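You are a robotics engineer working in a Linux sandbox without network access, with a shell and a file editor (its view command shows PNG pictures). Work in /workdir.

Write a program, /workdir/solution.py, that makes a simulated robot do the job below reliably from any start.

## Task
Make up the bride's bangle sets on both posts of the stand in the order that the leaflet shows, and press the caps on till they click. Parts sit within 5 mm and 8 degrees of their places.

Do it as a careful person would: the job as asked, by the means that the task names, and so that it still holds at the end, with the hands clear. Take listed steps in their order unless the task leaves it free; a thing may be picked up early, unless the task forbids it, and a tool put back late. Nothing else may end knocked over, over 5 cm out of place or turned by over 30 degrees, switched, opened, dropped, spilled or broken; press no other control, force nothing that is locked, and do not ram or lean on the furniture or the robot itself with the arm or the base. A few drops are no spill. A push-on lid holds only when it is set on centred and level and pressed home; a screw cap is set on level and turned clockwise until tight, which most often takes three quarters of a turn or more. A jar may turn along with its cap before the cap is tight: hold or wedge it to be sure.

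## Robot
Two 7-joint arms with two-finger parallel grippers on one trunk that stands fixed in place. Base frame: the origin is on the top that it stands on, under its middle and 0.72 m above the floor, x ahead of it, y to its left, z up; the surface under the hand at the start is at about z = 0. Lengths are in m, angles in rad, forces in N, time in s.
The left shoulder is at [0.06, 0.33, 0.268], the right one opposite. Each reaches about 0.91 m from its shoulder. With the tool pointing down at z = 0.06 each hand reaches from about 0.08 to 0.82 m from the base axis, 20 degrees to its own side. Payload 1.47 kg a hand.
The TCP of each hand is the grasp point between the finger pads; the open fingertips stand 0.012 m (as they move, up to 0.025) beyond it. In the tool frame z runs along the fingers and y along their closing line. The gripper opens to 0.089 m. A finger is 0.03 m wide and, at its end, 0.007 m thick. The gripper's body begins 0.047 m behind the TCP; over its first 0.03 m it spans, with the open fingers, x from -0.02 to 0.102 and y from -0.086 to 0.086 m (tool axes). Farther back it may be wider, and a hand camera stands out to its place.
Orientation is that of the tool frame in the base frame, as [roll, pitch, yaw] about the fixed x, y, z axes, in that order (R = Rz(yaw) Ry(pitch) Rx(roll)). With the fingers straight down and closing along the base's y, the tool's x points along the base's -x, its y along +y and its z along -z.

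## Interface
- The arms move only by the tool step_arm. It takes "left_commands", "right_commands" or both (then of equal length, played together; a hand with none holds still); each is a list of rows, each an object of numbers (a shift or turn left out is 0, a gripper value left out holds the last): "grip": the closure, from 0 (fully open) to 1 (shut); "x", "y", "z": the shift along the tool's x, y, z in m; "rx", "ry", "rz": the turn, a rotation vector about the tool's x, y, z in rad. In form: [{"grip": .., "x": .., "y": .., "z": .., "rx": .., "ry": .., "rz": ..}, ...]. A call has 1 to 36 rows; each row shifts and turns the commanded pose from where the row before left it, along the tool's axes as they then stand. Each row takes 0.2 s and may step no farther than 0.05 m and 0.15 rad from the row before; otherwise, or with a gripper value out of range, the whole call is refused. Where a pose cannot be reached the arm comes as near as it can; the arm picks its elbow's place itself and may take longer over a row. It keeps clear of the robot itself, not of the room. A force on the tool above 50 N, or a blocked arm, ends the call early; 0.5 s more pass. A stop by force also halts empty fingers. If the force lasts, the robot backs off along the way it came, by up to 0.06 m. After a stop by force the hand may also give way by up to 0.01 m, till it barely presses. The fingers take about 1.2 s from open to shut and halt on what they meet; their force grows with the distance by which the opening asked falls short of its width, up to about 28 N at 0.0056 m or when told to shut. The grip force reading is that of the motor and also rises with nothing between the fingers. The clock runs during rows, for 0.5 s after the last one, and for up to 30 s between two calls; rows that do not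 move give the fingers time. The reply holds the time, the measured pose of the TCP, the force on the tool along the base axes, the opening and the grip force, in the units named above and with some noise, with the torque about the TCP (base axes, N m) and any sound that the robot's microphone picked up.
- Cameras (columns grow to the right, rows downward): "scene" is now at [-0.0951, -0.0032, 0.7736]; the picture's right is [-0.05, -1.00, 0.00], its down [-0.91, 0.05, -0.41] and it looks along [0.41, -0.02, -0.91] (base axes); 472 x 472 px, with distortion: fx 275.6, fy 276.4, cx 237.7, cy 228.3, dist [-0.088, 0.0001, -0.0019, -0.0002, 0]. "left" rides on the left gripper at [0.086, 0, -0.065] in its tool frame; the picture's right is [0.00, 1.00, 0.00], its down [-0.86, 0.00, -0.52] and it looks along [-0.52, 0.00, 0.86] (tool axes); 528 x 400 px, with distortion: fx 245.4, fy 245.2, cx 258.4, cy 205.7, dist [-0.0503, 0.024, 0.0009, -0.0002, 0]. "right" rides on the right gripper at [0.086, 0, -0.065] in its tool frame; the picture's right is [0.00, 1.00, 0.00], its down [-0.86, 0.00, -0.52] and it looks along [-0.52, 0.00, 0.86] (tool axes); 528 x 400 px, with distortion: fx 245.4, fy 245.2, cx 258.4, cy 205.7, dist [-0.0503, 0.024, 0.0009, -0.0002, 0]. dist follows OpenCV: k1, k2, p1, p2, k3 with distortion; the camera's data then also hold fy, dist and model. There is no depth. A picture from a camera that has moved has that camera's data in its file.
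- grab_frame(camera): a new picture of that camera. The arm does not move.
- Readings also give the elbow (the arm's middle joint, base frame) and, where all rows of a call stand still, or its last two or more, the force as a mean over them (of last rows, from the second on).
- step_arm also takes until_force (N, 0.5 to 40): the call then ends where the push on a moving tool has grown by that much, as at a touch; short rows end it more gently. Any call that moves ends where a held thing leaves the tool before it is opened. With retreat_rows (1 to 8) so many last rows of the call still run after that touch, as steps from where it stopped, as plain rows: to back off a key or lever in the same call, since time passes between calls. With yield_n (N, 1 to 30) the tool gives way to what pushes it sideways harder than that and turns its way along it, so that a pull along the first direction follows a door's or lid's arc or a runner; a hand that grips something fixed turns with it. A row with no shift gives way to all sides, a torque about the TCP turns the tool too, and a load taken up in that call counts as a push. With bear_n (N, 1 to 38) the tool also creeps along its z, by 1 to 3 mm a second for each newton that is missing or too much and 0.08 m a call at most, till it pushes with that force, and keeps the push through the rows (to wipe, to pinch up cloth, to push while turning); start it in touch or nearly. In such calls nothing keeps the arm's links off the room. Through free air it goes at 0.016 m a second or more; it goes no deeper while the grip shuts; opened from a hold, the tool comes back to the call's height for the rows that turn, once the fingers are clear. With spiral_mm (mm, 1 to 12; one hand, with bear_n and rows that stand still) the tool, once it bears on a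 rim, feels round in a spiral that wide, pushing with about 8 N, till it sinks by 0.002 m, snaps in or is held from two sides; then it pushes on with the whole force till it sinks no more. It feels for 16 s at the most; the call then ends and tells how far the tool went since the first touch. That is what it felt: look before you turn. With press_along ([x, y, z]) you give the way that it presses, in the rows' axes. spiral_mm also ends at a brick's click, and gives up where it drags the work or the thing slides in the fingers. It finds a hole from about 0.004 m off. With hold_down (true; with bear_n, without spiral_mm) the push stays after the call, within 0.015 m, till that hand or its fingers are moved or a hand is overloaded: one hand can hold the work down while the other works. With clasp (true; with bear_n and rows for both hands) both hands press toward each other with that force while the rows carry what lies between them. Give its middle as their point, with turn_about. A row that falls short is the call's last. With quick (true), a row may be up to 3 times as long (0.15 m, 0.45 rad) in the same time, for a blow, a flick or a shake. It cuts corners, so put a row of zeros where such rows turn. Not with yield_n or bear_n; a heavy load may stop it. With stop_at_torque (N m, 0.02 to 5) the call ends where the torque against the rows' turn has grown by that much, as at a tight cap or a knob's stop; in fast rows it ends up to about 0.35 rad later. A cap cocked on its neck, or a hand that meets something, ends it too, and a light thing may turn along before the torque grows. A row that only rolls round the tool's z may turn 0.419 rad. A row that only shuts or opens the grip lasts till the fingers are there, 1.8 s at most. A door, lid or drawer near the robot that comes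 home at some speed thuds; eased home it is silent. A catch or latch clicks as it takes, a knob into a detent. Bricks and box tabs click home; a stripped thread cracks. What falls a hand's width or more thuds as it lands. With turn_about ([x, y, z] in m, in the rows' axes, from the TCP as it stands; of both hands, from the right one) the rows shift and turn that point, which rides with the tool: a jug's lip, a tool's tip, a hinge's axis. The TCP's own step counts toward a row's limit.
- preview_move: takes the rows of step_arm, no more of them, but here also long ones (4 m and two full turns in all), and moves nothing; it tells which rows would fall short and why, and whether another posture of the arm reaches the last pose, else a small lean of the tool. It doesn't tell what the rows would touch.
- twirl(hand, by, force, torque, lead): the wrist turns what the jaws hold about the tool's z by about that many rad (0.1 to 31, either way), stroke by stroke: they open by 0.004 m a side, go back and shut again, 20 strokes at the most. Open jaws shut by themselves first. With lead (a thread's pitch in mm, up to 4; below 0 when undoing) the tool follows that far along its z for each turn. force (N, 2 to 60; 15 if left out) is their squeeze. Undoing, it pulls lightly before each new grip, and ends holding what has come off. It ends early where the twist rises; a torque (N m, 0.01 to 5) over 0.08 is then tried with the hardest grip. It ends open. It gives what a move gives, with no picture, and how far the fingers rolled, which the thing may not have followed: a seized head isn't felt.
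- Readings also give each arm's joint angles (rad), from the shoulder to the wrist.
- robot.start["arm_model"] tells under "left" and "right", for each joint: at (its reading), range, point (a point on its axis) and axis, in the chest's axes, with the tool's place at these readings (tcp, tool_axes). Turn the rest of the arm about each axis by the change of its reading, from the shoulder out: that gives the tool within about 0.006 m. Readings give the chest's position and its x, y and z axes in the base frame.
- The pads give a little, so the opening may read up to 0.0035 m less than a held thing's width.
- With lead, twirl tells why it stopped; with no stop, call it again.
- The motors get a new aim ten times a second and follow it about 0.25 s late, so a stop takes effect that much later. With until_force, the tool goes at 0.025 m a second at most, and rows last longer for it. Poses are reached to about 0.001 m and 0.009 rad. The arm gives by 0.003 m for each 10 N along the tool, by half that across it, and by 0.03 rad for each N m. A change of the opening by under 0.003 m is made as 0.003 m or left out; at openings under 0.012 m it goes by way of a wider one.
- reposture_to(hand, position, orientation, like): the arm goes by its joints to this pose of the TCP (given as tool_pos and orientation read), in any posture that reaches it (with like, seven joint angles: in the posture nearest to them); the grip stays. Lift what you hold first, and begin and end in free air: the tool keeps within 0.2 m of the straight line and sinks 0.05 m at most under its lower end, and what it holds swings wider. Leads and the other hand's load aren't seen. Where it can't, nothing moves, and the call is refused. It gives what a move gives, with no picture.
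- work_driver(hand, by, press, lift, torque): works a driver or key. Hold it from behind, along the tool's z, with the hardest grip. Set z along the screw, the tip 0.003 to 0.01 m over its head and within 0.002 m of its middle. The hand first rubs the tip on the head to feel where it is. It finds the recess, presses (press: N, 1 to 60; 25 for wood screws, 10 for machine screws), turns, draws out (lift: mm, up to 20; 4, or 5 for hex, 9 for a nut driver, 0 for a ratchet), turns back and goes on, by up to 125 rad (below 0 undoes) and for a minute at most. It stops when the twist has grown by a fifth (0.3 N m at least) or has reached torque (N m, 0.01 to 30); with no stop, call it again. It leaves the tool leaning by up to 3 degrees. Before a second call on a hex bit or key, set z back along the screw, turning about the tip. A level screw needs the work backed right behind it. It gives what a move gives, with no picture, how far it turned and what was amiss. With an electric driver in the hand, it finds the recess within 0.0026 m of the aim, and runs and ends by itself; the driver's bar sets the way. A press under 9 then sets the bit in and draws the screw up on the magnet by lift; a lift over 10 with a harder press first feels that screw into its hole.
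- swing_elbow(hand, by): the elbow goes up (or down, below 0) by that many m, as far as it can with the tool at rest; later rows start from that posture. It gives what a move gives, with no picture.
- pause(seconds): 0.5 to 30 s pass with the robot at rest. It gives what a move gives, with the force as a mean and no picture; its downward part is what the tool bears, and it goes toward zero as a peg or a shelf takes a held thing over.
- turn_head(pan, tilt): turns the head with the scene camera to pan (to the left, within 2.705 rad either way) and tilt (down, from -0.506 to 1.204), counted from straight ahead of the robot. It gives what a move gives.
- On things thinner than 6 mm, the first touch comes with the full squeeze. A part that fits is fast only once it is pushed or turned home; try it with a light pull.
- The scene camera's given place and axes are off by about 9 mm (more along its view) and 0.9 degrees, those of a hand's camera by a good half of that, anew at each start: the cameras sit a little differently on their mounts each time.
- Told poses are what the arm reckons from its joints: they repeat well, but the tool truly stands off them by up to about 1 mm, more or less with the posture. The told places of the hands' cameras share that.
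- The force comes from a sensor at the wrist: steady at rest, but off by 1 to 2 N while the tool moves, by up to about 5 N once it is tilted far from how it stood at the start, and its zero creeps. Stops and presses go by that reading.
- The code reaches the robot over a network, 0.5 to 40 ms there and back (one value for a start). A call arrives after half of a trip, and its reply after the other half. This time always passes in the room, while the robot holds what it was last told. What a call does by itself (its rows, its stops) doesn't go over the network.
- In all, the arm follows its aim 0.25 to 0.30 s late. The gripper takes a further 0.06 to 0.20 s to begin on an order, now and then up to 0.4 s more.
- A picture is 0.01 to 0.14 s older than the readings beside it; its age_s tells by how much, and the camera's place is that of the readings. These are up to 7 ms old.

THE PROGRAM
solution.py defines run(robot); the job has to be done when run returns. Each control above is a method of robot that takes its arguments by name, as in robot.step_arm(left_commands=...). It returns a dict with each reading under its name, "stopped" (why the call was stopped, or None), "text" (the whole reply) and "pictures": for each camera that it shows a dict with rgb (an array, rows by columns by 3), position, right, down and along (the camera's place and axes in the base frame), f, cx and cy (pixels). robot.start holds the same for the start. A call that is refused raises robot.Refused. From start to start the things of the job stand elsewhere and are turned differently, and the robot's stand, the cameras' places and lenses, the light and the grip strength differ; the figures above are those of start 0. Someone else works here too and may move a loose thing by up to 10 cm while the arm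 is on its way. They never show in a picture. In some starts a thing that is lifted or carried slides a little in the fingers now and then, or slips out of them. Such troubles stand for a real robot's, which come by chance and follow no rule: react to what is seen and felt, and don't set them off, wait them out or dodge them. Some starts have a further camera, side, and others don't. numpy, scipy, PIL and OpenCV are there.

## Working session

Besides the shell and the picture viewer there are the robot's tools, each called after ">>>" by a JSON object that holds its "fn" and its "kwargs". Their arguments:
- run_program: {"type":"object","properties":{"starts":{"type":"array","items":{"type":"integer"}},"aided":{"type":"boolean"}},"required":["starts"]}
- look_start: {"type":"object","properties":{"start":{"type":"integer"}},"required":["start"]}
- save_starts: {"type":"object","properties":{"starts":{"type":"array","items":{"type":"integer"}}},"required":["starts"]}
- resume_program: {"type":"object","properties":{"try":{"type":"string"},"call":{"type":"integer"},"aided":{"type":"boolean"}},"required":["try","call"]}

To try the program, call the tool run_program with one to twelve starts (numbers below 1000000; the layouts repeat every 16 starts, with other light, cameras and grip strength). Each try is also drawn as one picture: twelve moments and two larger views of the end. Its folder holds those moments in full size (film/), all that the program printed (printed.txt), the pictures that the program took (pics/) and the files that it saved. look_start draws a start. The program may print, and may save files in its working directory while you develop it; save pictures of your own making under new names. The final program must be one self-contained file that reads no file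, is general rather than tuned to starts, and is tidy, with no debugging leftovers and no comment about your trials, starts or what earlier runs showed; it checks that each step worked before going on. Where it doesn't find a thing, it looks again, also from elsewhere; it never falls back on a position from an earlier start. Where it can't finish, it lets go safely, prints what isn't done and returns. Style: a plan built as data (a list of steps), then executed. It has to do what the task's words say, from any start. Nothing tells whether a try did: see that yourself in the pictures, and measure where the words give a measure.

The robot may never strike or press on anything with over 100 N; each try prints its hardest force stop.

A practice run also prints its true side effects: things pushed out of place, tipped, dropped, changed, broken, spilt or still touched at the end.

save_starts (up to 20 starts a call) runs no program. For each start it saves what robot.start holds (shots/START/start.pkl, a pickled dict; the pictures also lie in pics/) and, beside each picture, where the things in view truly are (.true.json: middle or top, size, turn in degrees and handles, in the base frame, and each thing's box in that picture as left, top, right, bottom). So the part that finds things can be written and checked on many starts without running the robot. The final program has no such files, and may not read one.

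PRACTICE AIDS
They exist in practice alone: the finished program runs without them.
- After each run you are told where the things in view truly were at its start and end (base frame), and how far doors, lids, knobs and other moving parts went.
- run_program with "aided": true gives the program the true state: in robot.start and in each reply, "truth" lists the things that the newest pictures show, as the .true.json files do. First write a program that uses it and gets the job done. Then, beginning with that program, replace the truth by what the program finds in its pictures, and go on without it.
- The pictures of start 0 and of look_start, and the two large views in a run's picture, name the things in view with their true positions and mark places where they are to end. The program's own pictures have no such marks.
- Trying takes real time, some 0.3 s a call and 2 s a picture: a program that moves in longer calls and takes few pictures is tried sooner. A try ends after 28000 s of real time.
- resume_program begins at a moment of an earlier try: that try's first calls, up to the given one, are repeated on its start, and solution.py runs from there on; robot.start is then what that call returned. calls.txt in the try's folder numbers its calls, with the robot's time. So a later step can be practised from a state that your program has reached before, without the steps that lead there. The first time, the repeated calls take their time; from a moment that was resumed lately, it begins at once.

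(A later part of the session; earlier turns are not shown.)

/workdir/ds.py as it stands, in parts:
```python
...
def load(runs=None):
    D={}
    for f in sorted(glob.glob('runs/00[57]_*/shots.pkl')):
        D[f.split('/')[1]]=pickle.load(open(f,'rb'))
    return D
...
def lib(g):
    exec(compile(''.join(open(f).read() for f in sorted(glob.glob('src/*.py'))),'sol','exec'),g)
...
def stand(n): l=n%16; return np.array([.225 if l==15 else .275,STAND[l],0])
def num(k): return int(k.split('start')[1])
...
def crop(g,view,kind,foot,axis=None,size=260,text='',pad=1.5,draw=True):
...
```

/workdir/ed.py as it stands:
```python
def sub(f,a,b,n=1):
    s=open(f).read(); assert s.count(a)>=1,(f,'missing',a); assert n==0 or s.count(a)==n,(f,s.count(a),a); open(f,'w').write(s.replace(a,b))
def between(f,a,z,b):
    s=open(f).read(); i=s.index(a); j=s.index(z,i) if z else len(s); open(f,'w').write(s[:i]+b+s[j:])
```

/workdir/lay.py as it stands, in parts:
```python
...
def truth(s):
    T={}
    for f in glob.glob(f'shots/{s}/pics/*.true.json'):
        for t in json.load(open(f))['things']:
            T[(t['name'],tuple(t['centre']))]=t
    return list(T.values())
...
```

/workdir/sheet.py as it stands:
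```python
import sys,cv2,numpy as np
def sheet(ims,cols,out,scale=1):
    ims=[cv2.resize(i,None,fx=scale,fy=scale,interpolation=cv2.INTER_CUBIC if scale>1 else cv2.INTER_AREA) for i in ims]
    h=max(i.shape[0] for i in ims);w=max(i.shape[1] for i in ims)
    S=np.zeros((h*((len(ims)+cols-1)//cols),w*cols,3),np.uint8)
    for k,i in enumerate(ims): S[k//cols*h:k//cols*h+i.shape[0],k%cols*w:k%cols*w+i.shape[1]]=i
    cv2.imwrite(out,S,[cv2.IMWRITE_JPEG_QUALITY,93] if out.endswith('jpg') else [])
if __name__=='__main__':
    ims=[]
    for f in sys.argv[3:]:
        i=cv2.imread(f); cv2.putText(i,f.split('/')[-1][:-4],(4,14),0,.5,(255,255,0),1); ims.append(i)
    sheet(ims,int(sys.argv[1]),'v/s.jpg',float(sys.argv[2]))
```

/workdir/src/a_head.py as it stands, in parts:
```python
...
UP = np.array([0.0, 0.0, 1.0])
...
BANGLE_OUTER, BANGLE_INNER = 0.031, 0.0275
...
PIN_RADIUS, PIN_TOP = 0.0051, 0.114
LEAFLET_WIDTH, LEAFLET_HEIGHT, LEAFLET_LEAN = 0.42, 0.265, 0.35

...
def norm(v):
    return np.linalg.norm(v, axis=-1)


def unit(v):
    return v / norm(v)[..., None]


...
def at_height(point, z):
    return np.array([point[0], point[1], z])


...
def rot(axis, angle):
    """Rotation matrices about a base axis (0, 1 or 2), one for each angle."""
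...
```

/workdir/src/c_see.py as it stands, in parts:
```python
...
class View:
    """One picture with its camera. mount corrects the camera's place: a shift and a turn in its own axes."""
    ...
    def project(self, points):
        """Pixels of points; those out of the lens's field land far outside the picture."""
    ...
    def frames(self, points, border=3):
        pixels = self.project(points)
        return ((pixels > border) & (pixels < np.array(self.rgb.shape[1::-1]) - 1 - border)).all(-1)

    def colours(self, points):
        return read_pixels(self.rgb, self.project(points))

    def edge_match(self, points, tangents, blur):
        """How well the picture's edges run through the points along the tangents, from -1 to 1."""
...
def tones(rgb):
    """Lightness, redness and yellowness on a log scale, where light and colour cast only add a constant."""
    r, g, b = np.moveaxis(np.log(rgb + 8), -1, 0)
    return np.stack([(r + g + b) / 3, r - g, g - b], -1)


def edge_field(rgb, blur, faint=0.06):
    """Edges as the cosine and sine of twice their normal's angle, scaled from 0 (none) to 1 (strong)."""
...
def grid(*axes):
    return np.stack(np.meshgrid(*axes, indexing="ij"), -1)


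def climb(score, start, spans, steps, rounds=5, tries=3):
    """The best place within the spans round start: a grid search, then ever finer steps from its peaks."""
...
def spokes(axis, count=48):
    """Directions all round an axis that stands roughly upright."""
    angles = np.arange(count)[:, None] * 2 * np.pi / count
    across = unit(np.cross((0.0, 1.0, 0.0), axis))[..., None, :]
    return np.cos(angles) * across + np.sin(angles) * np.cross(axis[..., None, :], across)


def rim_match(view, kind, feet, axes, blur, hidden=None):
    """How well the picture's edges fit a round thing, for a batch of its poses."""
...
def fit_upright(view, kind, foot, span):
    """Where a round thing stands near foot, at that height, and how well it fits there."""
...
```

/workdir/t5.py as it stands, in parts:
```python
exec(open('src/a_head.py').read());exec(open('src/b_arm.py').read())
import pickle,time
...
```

```bash
cd /workdir && cat >> src/c_see.py <<'E'
def wall_tone(view, foot, height, axis=UP):
    """The median tone of a bangle's walls, where they face the camera, and of its top."""
    out = spokes(axis)
    facing = (unit(view.eye - foot - BANGLE_OUTER * out) * out).sum(-1, keepdims=True)
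    radius = np.interp(facing, (-0.2, 0.2), (BANGLE_INNER, BANGLE_OUTER))
    rise = height * np.interp(facing, (-0.2, 0, 0.2), (0.6, 1, 0.8))
    return np.median(tones(view.colours(foot + radius * out + rise * axis)), 0)


def circle_tone(view, middle, radius):
    return np.median(tones(view.colours(middle + radius * spokes(UP))), 0)


def round_spots(view, z):
    """Places where the picture, seen from straight above, has edges that run round like a part's."""
    pitch = 0.00125
    along = np.arange(-0.42, 0.42, pitch)
    plan = grid(view.eye[0] + along, view.eye[1] + along, z + 0.008)[:, :, 0]
    edges = edge_field(view.colours(plan), 1.0) * view.frames(plan)[..., None]
    y, x = np.moveaxis(pitch * grid(np.arange(-28, 29), np.arange(-28, 29)), -1, 0)
    band = np.abs(np.hypot(x, y) - 0.030) < 0.0035
    angle = 2 * np.arctan2(y, x)
    votes = sum(cv2.filter2D(edges[..., i], -1, band * wave(angle) / band.sum())
                for i, wave in enumerate((np.cos, np.sin)))
    peaks = (votes == ndimage.maximum_filter(votes, 31)) & (votes > 0.15)
    return [(at_height(point, z),v) for point,v in zip(plan[peaks],votes[peaks])]


E
cat > u6.py <<'E'
from ds import *
lib(globals()); import time
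D=load(); M=pickle.load(open('mounts.pkl','rb'))
KN={'kara bangle':'gold','lac bangle':'red','pearl bangle':'pearl','post cap':'cap'}
R=[];t0=time.time();n=0
for k,v in D.items():
    for i,s in enumerate(v):
        if s['tag'] not in('calib','survey','hover') or (k,s['hand']) not in M: continue
        V=View(s['pic'],M[k,s['hand']][0]);n+=1
        T=[(KN[t['name']],at_height(t['centre'],0)) for t in s['truth'] if t['name'] in KN and t['foot_top_z'][0]<.003]
        used=set()
        for f,vote in round_spots(V,0):
            j=[j for j,t in enumerate(T) if norm(t[1]-f)<.015]; used|=set(j)
            if not V.frames(f+.034*spokes(UP)).all(): continue
            fits={kind:fit_upright(V,kind,f,.007) for kind in('red','cap')}
            p=fits['red'][0]; g=circle_tone(V,p,.046)
            R.append(dict(k=k,i=i,lab=T[j[0]][0] if j else 'none',true=T[j[0]][1] if j else None,f=f,vote=vote,fits=fits,wall=wall_tone(V,p,.012)-g,disc=circle_tone(V,fits['cap'][0]+UP*.004,.014)-g,ang=np.degrees(np.arccos(unit(V.eye-f)[2])),d=norm(V.eye-f)))
        for j,t in enumerate(T):
            if j not in used and V.frames(t[1]+.034*spokes(UP)).all(): R.append(dict(k=k,i=i,lab='miss',f=t[1],ang=np.degrees(np.arccos(unit(V.eye-t[1])[2])),d=norm(V.eye-t[1]),kind=t[0]))
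print((time.time()-t0)/n);pickle.dump(R,open('det.pkl','wb'))
E
python3 u6.py; cat > u7.py <<'E'
from ds import *
lib(globals())
R=[r for r in pickle.load(open('det.pkl','rb')) if r['ang']<52]; D=load(); M=pickle.load(open('mounts.pkl','rb'))
for r in R:
    if r['lab']=='red' and r['wall'][1]<0: r['lab']='green'
q=lambda a:np.percentile(a,(0,3,50,97,100),0).T
for lab in('gold','red','green','pearl','cap','none'):
    S=[r for r in R if r['lab']==lab];print(lab,len(S),'vote',q([r['vote'] for r in S]),'ring',q([r['fits']['red'][1] for r in S]),'cap',q([r['fits']['cap'][1] for r in S]));print('  wall',*q([r['wall'] for r in S]));print('  disc',*q([r['disc'] for r in S]))
    if lab!='none': print('  err',q([norm(r['fits']['cap' if lab=='cap' else 'red'][0]-r['true'])*1e3 for r in S]))
ims=[]
S=[r for r in R if r['lab']=='miss'];print(len(S))
for r in S[:20]+sorted([r for r in R if r['lab']=='none'],key=lambda r:-r['vote'])[:30]:
    s=D[r['k']][r['i']];V=View(s['pic'],M[r['k'],s['hand']][0]);ims.append(crop(globals(),V,'red',r['f'],size=150,text='%s %.2f %d'%(r['lab'],r.get('vote',0),r['ang']),pad=2,draw=False))
sheet(ims,10,'v/s.jpg')
E
python3 u7.py
```

```text
0.4222364157438278
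gold 158 vote [0.17 0.35 0.58 0.72 0.75] ring [0.1  0.3  0.56 0.71 0.79] cap [0.1  0.28 0.51 0.61 0.64]
  wall [-1.06 -0.98 -0.78 -0.29  0.29] [-0.    0.1   0.36  0.43  0.46] [0.01 0.16 0.81 0.99 1.03]
  disc [-1.57 -0.73 -0.27 -0.15  0.12] [0.01 0.01 0.04 0.24 0.45] [-0.03  0.01  0.04  0.33  0.68]
  err [ 0.17  0.69  2.62  7.36 15.  ]
red 121 vote [0.16 0.36 0.63 0.68 0.69] ring [0.07 0.33 0.65 0.71 0.73] cap [0.08 0.26 0.52 0.59 0.61]
  wall [-1.45 -1.36 -1.03 -0.71 -0.51] [0.1  0.37 0.87 1.01 1.17] [-0.14 -0.03  0.07  0.15  0.16]
  disc [-1.74 -1.23 -0.16 -0.08 -0.06] [-0.    0.01  0.03  0.09  0.32] [-0.05  0.01  0.03  0.06  0.15]
  err [ 0.06  0.24  1.19  3.   16.34]
green 60 vote [0.39 0.42 0.63 0.69 0.7 ] ring [0.42 0.5  0.66 0.73 0.74] cap [0.31 0.43 0.52 0.59 0.61]
  wall [-1.59 -1.52 -1.1  -0.6  -0.22] [-0.63 -0.58 -0.38 -0.04 -0.  ] [0.05 0.16 0.45 0.56 0.56]
  disc [-0.36 -0.29 -0.15 -0.07 -0.06] [-0.02 -0.01  0.01  0.03  0.05] [-0.02 -0.    0.03  0.06  0.08]
  err [0.26 0.34 1.22 3.66 4.25]
pearl 91 vote [0.24 0.31 0.54 0.63 0.65] ring [0.17 0.32 0.56 0.65 0.73] cap [0.15 0.25 0.48 0.57 0.59]
  wall [-1.43 -0.61 -0.38  0.18  0.24] [-0.03 -0.02  0.08  0.14  0.14] [-0.08 -0.07  0.07  0.15  0.16]
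  disc [-1.67 -0.6  -0.11 -0.07  0.02] [0.   0.   0.02 0.06 0.08] [-0.01  0.01  0.03  0.05  0.07]
  err [ 0.11  0.21  0.97  3.13 11.99]
cap 110 vote [0.15 0.41 0.62 0.67 0.69] ring [0.28 0.31 0.43 0.54 0.58] cap [0.36 0.39 0.67 0.73 0.74]
  wall [-1.12 -0.87 -0.61 -0.43 -0.36] [0.05 0.09 0.26 0.39 0.45] [-0.2   0.02  0.12  0.19  0.21]
  disc [-1.42 -1.2  -0.96 -0.74 -0.7 ] [0.07 0.34 0.43 0.55 0.57] [0.02 0.05 0.16 0.29 0.35]
  err [0.15 0.33 1.24 2.8  3.82]
none 1044 vote [0.15 0.15 0.19 0.45 0.7 ] ring [0.03 0.08 0.16 0.39 0.71] cap [0.03 0.09 0.19 0.45 0.68]
  wall [-1.68 -1.49 -0.18  0.38  1.47] [-0.2  -0.06  0.02  0.47  0.97] [-0.43 -0.26 -0.    0.27  0.9 ]
  disc [-1.83 -1.61 -0.39  0.43  1.52] [-0.22 -0.08  0.04  0.53  1.1 ] [-0.58 -0.44 -0.01  0.59  1.  ]
3
```

View /workdir/v/s.jpg

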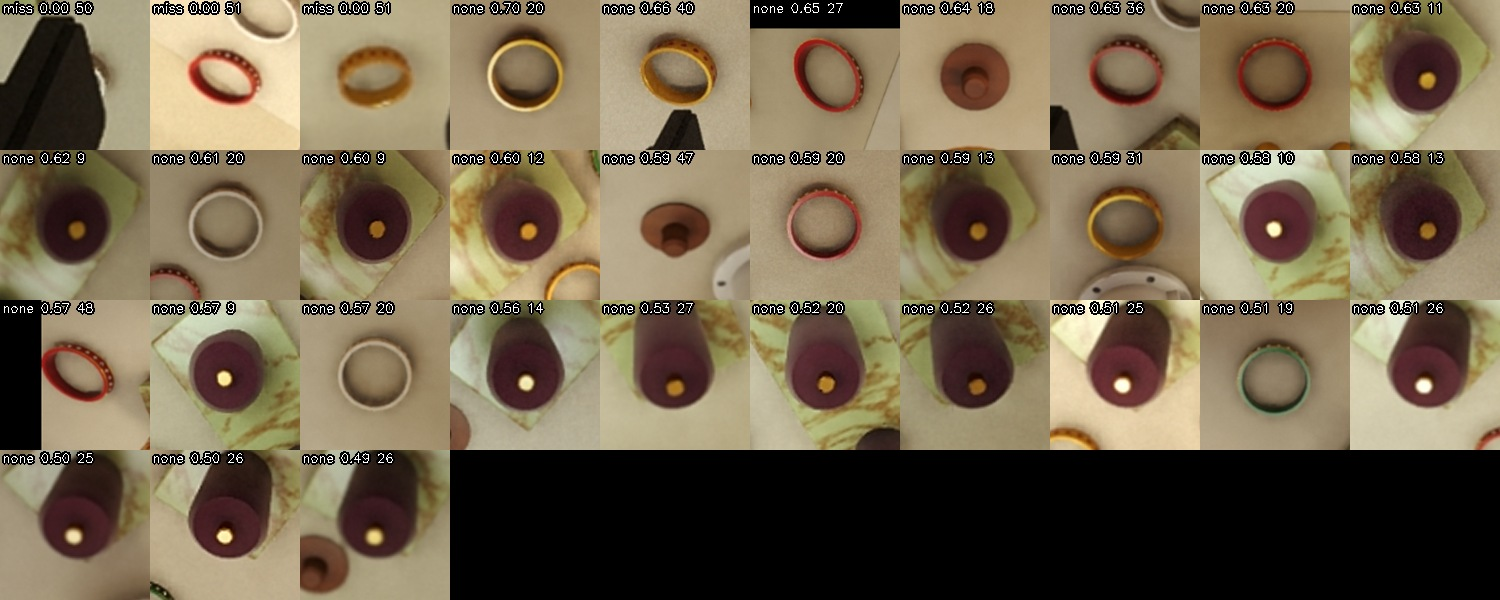

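```bash
cd /workdir && cat >> src/c_see.py <<'E'
# ---------------------------------------------------------------- the leaflet

def on_leaflet(poses, marks):
    """Base-frame points of marks (right, down; from 0 to 1) on the leaflet, for a batch of (x, y, yaw)."""
    rise = (1 - marks[..., 1]) * LEAFLET_HEIGHT
    local = np.stack([rise * np.tan(LEAFLET_LEAN), (0.5 - marks[..., 0]) * LEAFLET_WIDTH, rise], -1)
    return local @ rot(2, -poses[..., 2]) + (poses * (1, 1, 0))[..., None, :]


E
cat > u8.py <<'E'
from ds import *
from lay import truth
lib(globals())
D=load(); M=pickle.load(open('mounts.pkl','rb'));ims=[]
for k,v in D.items():
    m=stand(num(k));s=v[0];V=View(s['pic'],M[k,s['hand']][0])
    L=[t for t in [t for s in v for t in s['truth']]+truth(num(k)) if t['name']=='leaflet' and abs(t['centre'][1]-m[1])<.3]
    if not L: continue
    yaw=np.radians(L[0]['yaw']+90); e=at_height(L[0]['centre'],0)-rot(2,yaw)[:,0]*.0965; print(k,e-m,yaw,L[0])
    G=grid(np.linspace(-.05,1.05,551),np.linspace(-.05,1.05,771))[...,::-1]
    im=V.colours(on_leaflet(np.array([e[0],e[1],yaw]),G))[:,:,::-1].astype(np.uint8).copy()
    for a in range(11):
        cv2.line(im,(35+70*a,0),(35+70*a,20),(255,0,0));cv2.line(im,(0,25+50*a),(30,25+50*a),(255,0,0))
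    ims.append(im)
sheet(ims[:4],2,'v/s.jpg')
E
python3 u8.py
```

```text
005_start15 [0.24 0.07 0.  ] -0.08726646259971647 {'name': 'leaflet', 'centre': [0.56, -0.399, 0.133], 'size': [0.42, 0.193, 0.265], 'yaw': -95.0, 'tilt': 0, 'foot_top_z': [0.0, 0.265]}
005_start2 [0.24 0.01 0.  ] -0.017453292519943295 {'name': 'leaflet', 'centre': [0.612, -0.01, 0.133], 'size': [0.42, 0.193, 0.265], 'yaw': -91.0, 'tilt': 0, 'foot_top_z': [0.0, 0.265]}
007_start18 [0.24 0.01 0.  ] -0.017453292519943295 {'name': 'leaflet', 'centre': [0.612, -0.01, 0.133], 'size': [0.42, 0.193, 0.265], 'yaw': -91.0, 'tilt': 0, 'foot_top_z': [0.0, 0.265]}
007_start23 [0.24 0.02 0.  ] -0.06981317007977318 {'name': 'leaflet', 'centre': [0.613, -0.606, 0.133], 'size': [0.42, 0.193, 0.265], 'yaw': -94.0, 'tilt': 0, 'foot_top_z': [0.0, 0.265]}
007_start25 [ 0.24 -0.06  0.  ] -0.05235987755982989 {'name': 'leaflet', 'centre': [0.614, -0.578, 0.133], 'size': [0.42, 0.193, 0.265], 'yaw': -93.0, 'tilt': 0, 'foot_top_z': [0.0, 0.265]}
007_start30 [0.24 0.01 0.  ] 0.08726646259971647 {'name': 'leaflet', 'centre': [0.614, 0.1, 0.133], 'size': [0.42, 0.193, 0.265], 'yaw': -85.0, 'tilt': 0, 'foot_top_z': [0.0, 0.265]}
007_start31 [0.24 0.07 0.  ] -0.08726646259971647 {'name': 'leaflet', 'centre': [0.56, -0.399, 0.133], 'size': [0.42, 0.193, 0.265], 'yaw': -95.0, 'tilt': 0, 'foot_top_z': [0.0, 0.265]}
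```

View /workdir/v/s.jpg

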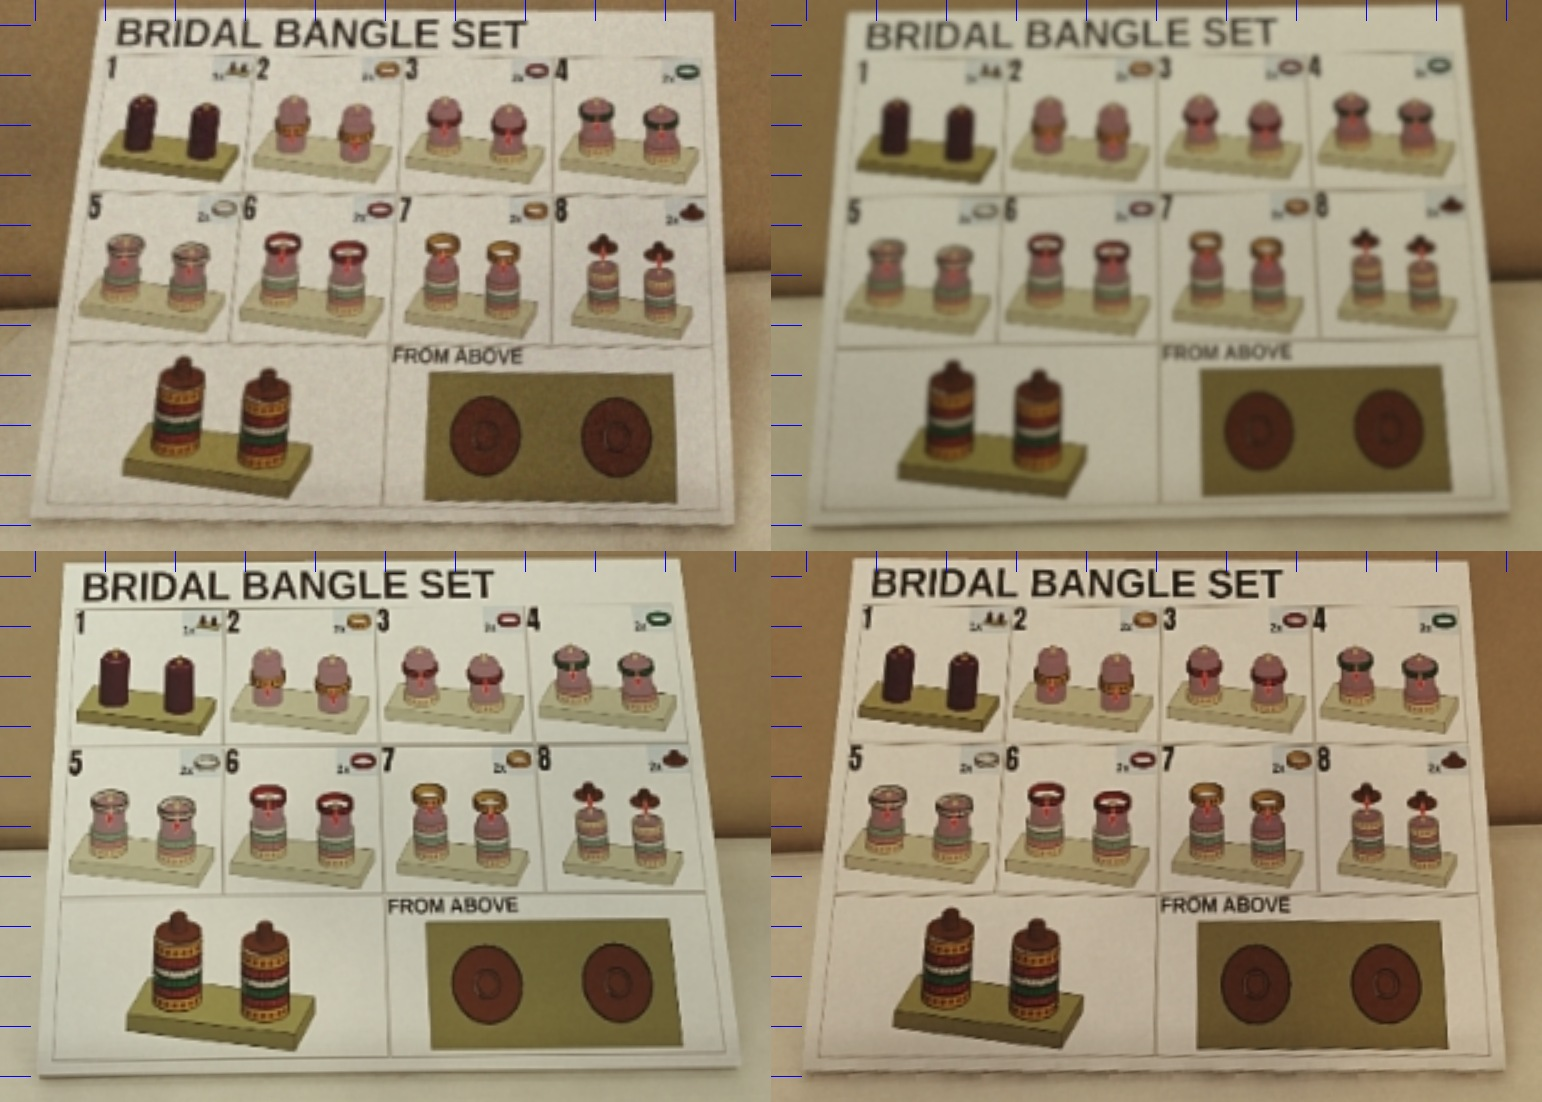

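```bash
cd /workdir && cat > u8.py <<'E'
from ds import *
from lay import truth
lib(globals())
D=load(); M=pickle.load(open('mounts.pkl','rb'));ims=[]
C={'005_start15':[(99,7),(713,10),(735,524),(30,516)],'005_start2':[(76,6),(692,4),(738,512),(36,527)],'007_start18':[(65,12),(680,8),(741,515),(38,525)],'007_start23':[(83,7),(696,11),(734,518),(33,519)]}
out=[]
for k,v in D.items():
    if k not in C: continue
    m=stand(num(k));s=v[0];V=View(s['pic'],M[k,s['hand']][0])
    L=[t for t in [t for s in v for t in s['truth']]+truth(num(k)) if t['name']=='leaflet' and abs(t['centre'][1]-m[1])<.3]
    yaw=np.radians(L[0]['yaw']+90); e=at_height(L[0]['centre'],0)-rot(2,yaw)[:,0]*.0965
    LEAFLET_LEAN,LEAFLET_HEIGHT,LEAFLET_WIDTH=.35,.265,.42
    px=V.project(on_leaflet(np.array([e[0],e[1],yaw]),(np.array(C[k])-(35,25))/(700,500)))
    def err(x):
        global LEAFLET_LEAN,LEAFLET_HEIGHT,LEAFLET_WIDTH
        LEAFLET_LEAN,LEAFLET_HEIGHT,LEAFLET_WIDTH=x[3:]
        return (V.project(on_leaflet(x[:3],np.array([[0,0],[1,0],[1,1],[0,1.]])))-px).ravel()
    r=least_squares(err,[e[0],e[1],yaw,.5,.265,.42]);err(r.x);print((r.x-[e[0],e[1],yaw,0,0,0])*1e3,r.fun)
    G=grid(np.linspace(-.05,1.05,771),np.linspace(-.05,1.05,1101))[...,::-1]
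    ims.append(V.colours(on_leaflet(r.x[:3],G))[:,:,::-1])
im=np.mean(ims,0).astype(np.uint8).copy()
for a in range(21):
    cv2.line(im,(50+50*a,0),(50+50*a,20),(255,0,0));cv2.line(im,(0,35+35*a),(30,35+35*a),(255,0,0))
cv2.imwrite('v/s.jpg',im)
E
python3 u8.py
```

```text
[  3.33   3.46 -11.57 522.16 264.63 427.77] [-0.01 -0.35 -0.03  0.31  0.02 -0.04  0.    0.04]
[  3.32  -3.56  22.37 513.52 267.12 424.8 ] [-0.21 -0.06 -0.21  0.07  0.18  0.1   0.18 -0.11]
[  3.03  -4.94  15.71 523.29 263.96 426.5 ] [-0.18  0.43 -0.09 -0.44  0.08  0.14  0.15 -0.14]
[  3.98   0.87   0.63 518.06 264.09 424.97] [ 0.   -0.8  -0.02  0.75  0.01 -0.11 -0.01  0.12]
```

View /workdir/v/s.jpg

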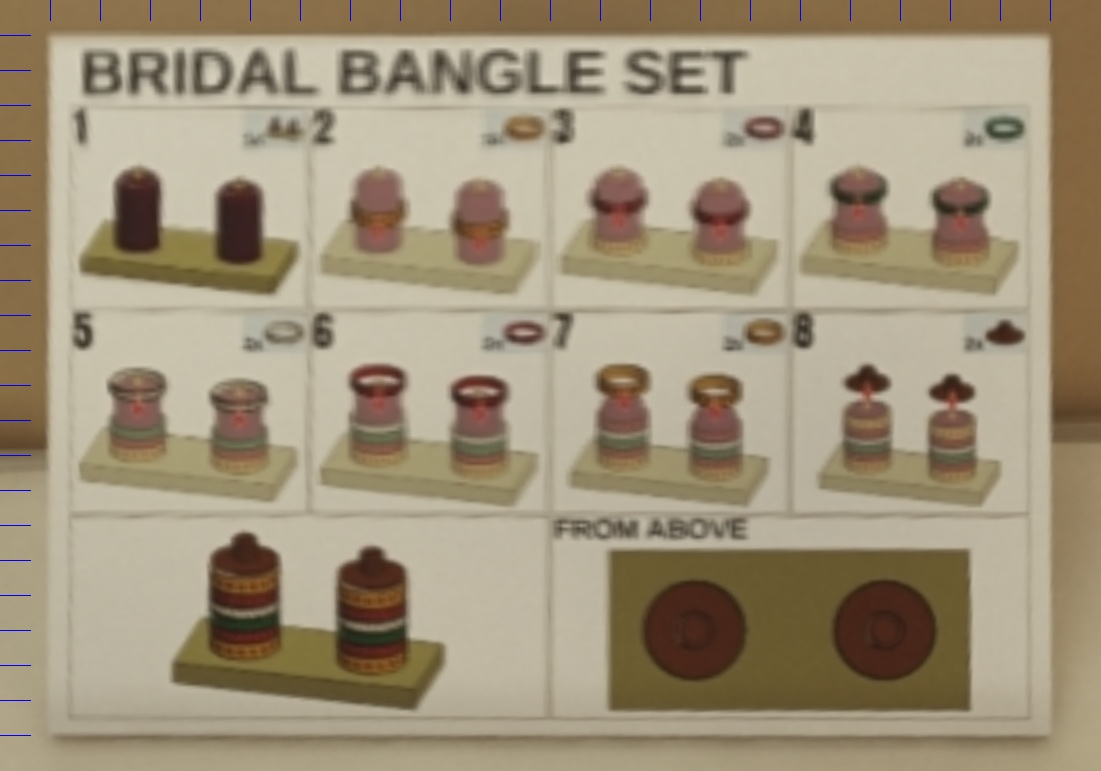

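```bash
cd /workdir && python3 - <<'E'
from ed import *
sub('src/a_head.py','LEAFLET_WIDTH, LEAFLET_HEIGHT, LEAFLET_LEAN = 0.42, 0.265, 0.35','LEAFLET_WIDTH, LEAFLET_HEIGHT, LEAFLET_LEAN = 0.425, 0.265, 0.52')
E
cat >> src/c_see.py <<'E'
def fit_leaflet(view, guess, spans):
    """The leaflet's pose near a guess, from the edges of its card and of its plan drawing, and the fit."""
    corners = np.array([[(left, top), (right, top), (right, bottom), (left, bottom)]
                        for left, top, right, bottom in ((0, 0, 1, 1), PLAN_DRAWING)])
    sides = np.roll(corners, 1, 1) - corners
    shares = np.linspace(0.06, 0.94, 9)[:, None, None, None]
    marks, onward = ((corners + share * sides).reshape(-1, 2) for share in (shares, shares + 0.01))

    def score(poses, coarse):
        points = on_leaflet(poses, marks)
        return view.edge_match(points, unit(on_leaflet(poses, onward) - points), 3.0 if coarse else 1.2).mean(1)

    return climb(score, guess, spans, (0.006, 0.006, 0.03), rounds=7, tries=6)


def read_order(view, pose):
    """The bangles from the lowest up, by the colour of the icons in the leaflet's panels 2 to 7."""
    patch = grid(*[np.linspace(-0.022, 0.022, 15)] * 2).reshape(-1, 2)
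    order = []
    for panel in range(1, 7):
        middle = np.add(FIRST_ICON, np.multiply(PANEL_SIZE, (panel % 4, panel // 4)))
        icon, paper = (tones(view.colours(on_leaflet(pose, middle + patch - (left, 0)))) for left in (0, 0.1))
        ink = icon[icon[:, 0] <= np.median(icon[:, 0])].mean(0) - np.median(paper, 0)
        order.append(ink)
    return order


E
python3 - <<'E'
from ed import *
sub('src/c_see.py','''def on_leaflet(''','''FIRST_ICON, PANEL_SIZE, PLAN_DRAWING = (0.234, 0.134), (0.24, 0.29), (0.56, 0.734, 0.92, 0.966)


def on_leaflet(''')
E
cat > u8.py <<'E'
from ds import *
lib(globals());import time
D=load(); M=pickle.load(open('mounts.pkl','rb'))
for k,v in D.items():
  for mt in (M[k,v[0]['hand']][0],np.zeros(6)):
    m=stand(num(k));s=v[0];V=View(s['pic'],mt);t=time.time()
    p,sc=fit_leaflet(V,m+(.25,0,0),(.09,.16,.21)); print(k[4:],p-m,'%.2f %.1fs'%(sc,time.time()-t),*[x[1:] for x in read_order(V,p)])
E
python3 u8.py
cat > u9.py <<'E'
from ds import *
lib(globals());import time
D=load(); M=pickle.load(open('mounts.pkl','rb'));ims=[]
def fit_held(view,kind,tcp,R,foot,tilt):
    def poses(x): return tcp+x[:,:3]@R.T, -(R@rot(1,x[:,3]))[:,:,2]
    def score(x,coarse):
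        return rim_match(view,kind,*poses(x),1.5 if coarse else .8,hidden=None)
    x,sc=climb(score,np.append(foot,tilt),(.008,0,.006,.3),(.001,.001,.001,.05),rounds=7,tries=5)
    return x,sc,[a[0] for a in poses(x[None])]
for k,v in D.items():
    for s in v:
        if s['tag']!='post': continue
        h=s['hand'];V=View(s['pic'],M[k,h][0]);tcp=np.array(s['state'][h+'_tool_pos']);R=Rotation.from_euler('xyz',s['state'][h+'_orientation']).as_matrix()
        a=R.T@-UP;tilt=np.arctan2(a[0],a[2]);t=time.time()
        x,sc,(f,ax)=fit_held(V,s['kind'],tcp,R,s['held'],tilt);d=x-np.append(s['held'],tilt)
        ims.append(crop(globals(),V,s['kind'],f,ax,size=176,pad=1.2,text='%.2f %.1f %.1f %.1f %.0f'%(sc,*d[:3]*1e3,np.degrees(d[3]))))
print(time.time()-t);sheet(ims,9,'v/s.jpg')
E
python3 u9.py
```

```text
start15 [ 0.24  0.08 -0.1 ] 0.76 0.3s [0.16 0.2 ] [ 0.18 -0.  ] [-0.09  0.07] [0.02 0.04] [ 0.22 -0.  ] [0.17 0.21]
start15 [ 0.23  0.08 -0.11] 0.63 0.3s [0.13 0.17] [ 0.16 -0.01] [-0.08  0.04] [0.02 0.03] [ 0.2 -0. ] [0.16 0.19]
start2 [0.24 0.   0.  ] 0.72 0.3s [0.14 0.14] [ 0.09 -0.  ] [-0.06  0.03] [0.01 0.03] [ 0.11 -0.01] [0.16 0.16]
start2 [ 0.24  0.   -0.  ] 0.69 0.3s [0.13 0.14] [ 0.09 -0.  ] [-0.06  0.03] [0.01 0.03] [ 0.11 -0.01] [0.15 0.16]
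start18 [ 0.24  0.   -0.01] 0.73 0.3s [0.18 0.32] [0.27 0.02] [-0.15  0.15] [0.02 0.05] [0.29 0.02] [0.19 0.31]
start18 [ 0.24  0.01 -0.  ] 0.70 0.3s [0.17 0.31] [0.27 0.03] [-0.15  0.15] [0.02 0.05] [0.27 0.02] [0.19 0.3 ]
start23 [ 0.25  0.02 -0.07] 0.76 0.3s [0.22 0.29] [0.3  0.04] [-0.1   0.15] [0.04 0.07] [0.28 0.04] [0.23 0.3 ]
start23 [ 0.23  0.01 -0.08] 0.56 0.3s [0.13 0.18] [0.19 0.01] [-0.07  0.07] [0.03 0.04] [0.23 0.02] [0.2  0.26]
start25 [ 0.25 -0.06 -0.04] 0.72 0.3s [0.19 0.17] [0.17 0.01] [-0.04  0.05] [0.07 0.04] [0.22 0.01] [0.18 0.21]
start25 [ 0.24 -0.06 -0.05] 0.60 0.3s [0.15 0.13] [ 0.15 -0.  ] [-0.05  0.04] [0.06 0.03] [ 0.2 -0. ] [0.16 0.19]
start30 [0.25 0.01 0.08] 0.73 0.3s [0.17 0.23] [0.16 0.01] [-0.07  0.05] [0.02 0.05] [0.19 0.02] [0.17 0.23]
start30 [0.24 0.   0.08] 0.69 0.3s [0.17 0.24] [0.16 0.01] [-0.07  0.05] [0.02 0.05] [0.19 0.02] [0.17 0.23]
start31 [ 0.24  0.08 -0.09] 0.74 0.3s [0.15 0.16] [ 0.11 -0.  ] [-0.05  0.05] [0.02 0.03] [ 0.15 -0.  ] [0.16 0.18]
start31 [ 0.24  0.07 -0.1 ] 0.74 0.3s [0.15 0.16] [ 0.11 -0.  ] [-0.06  0.05] [0.02 0.03] [ 0.15 -0.  ] [0.16 0.18]
0.1528644561767578
```

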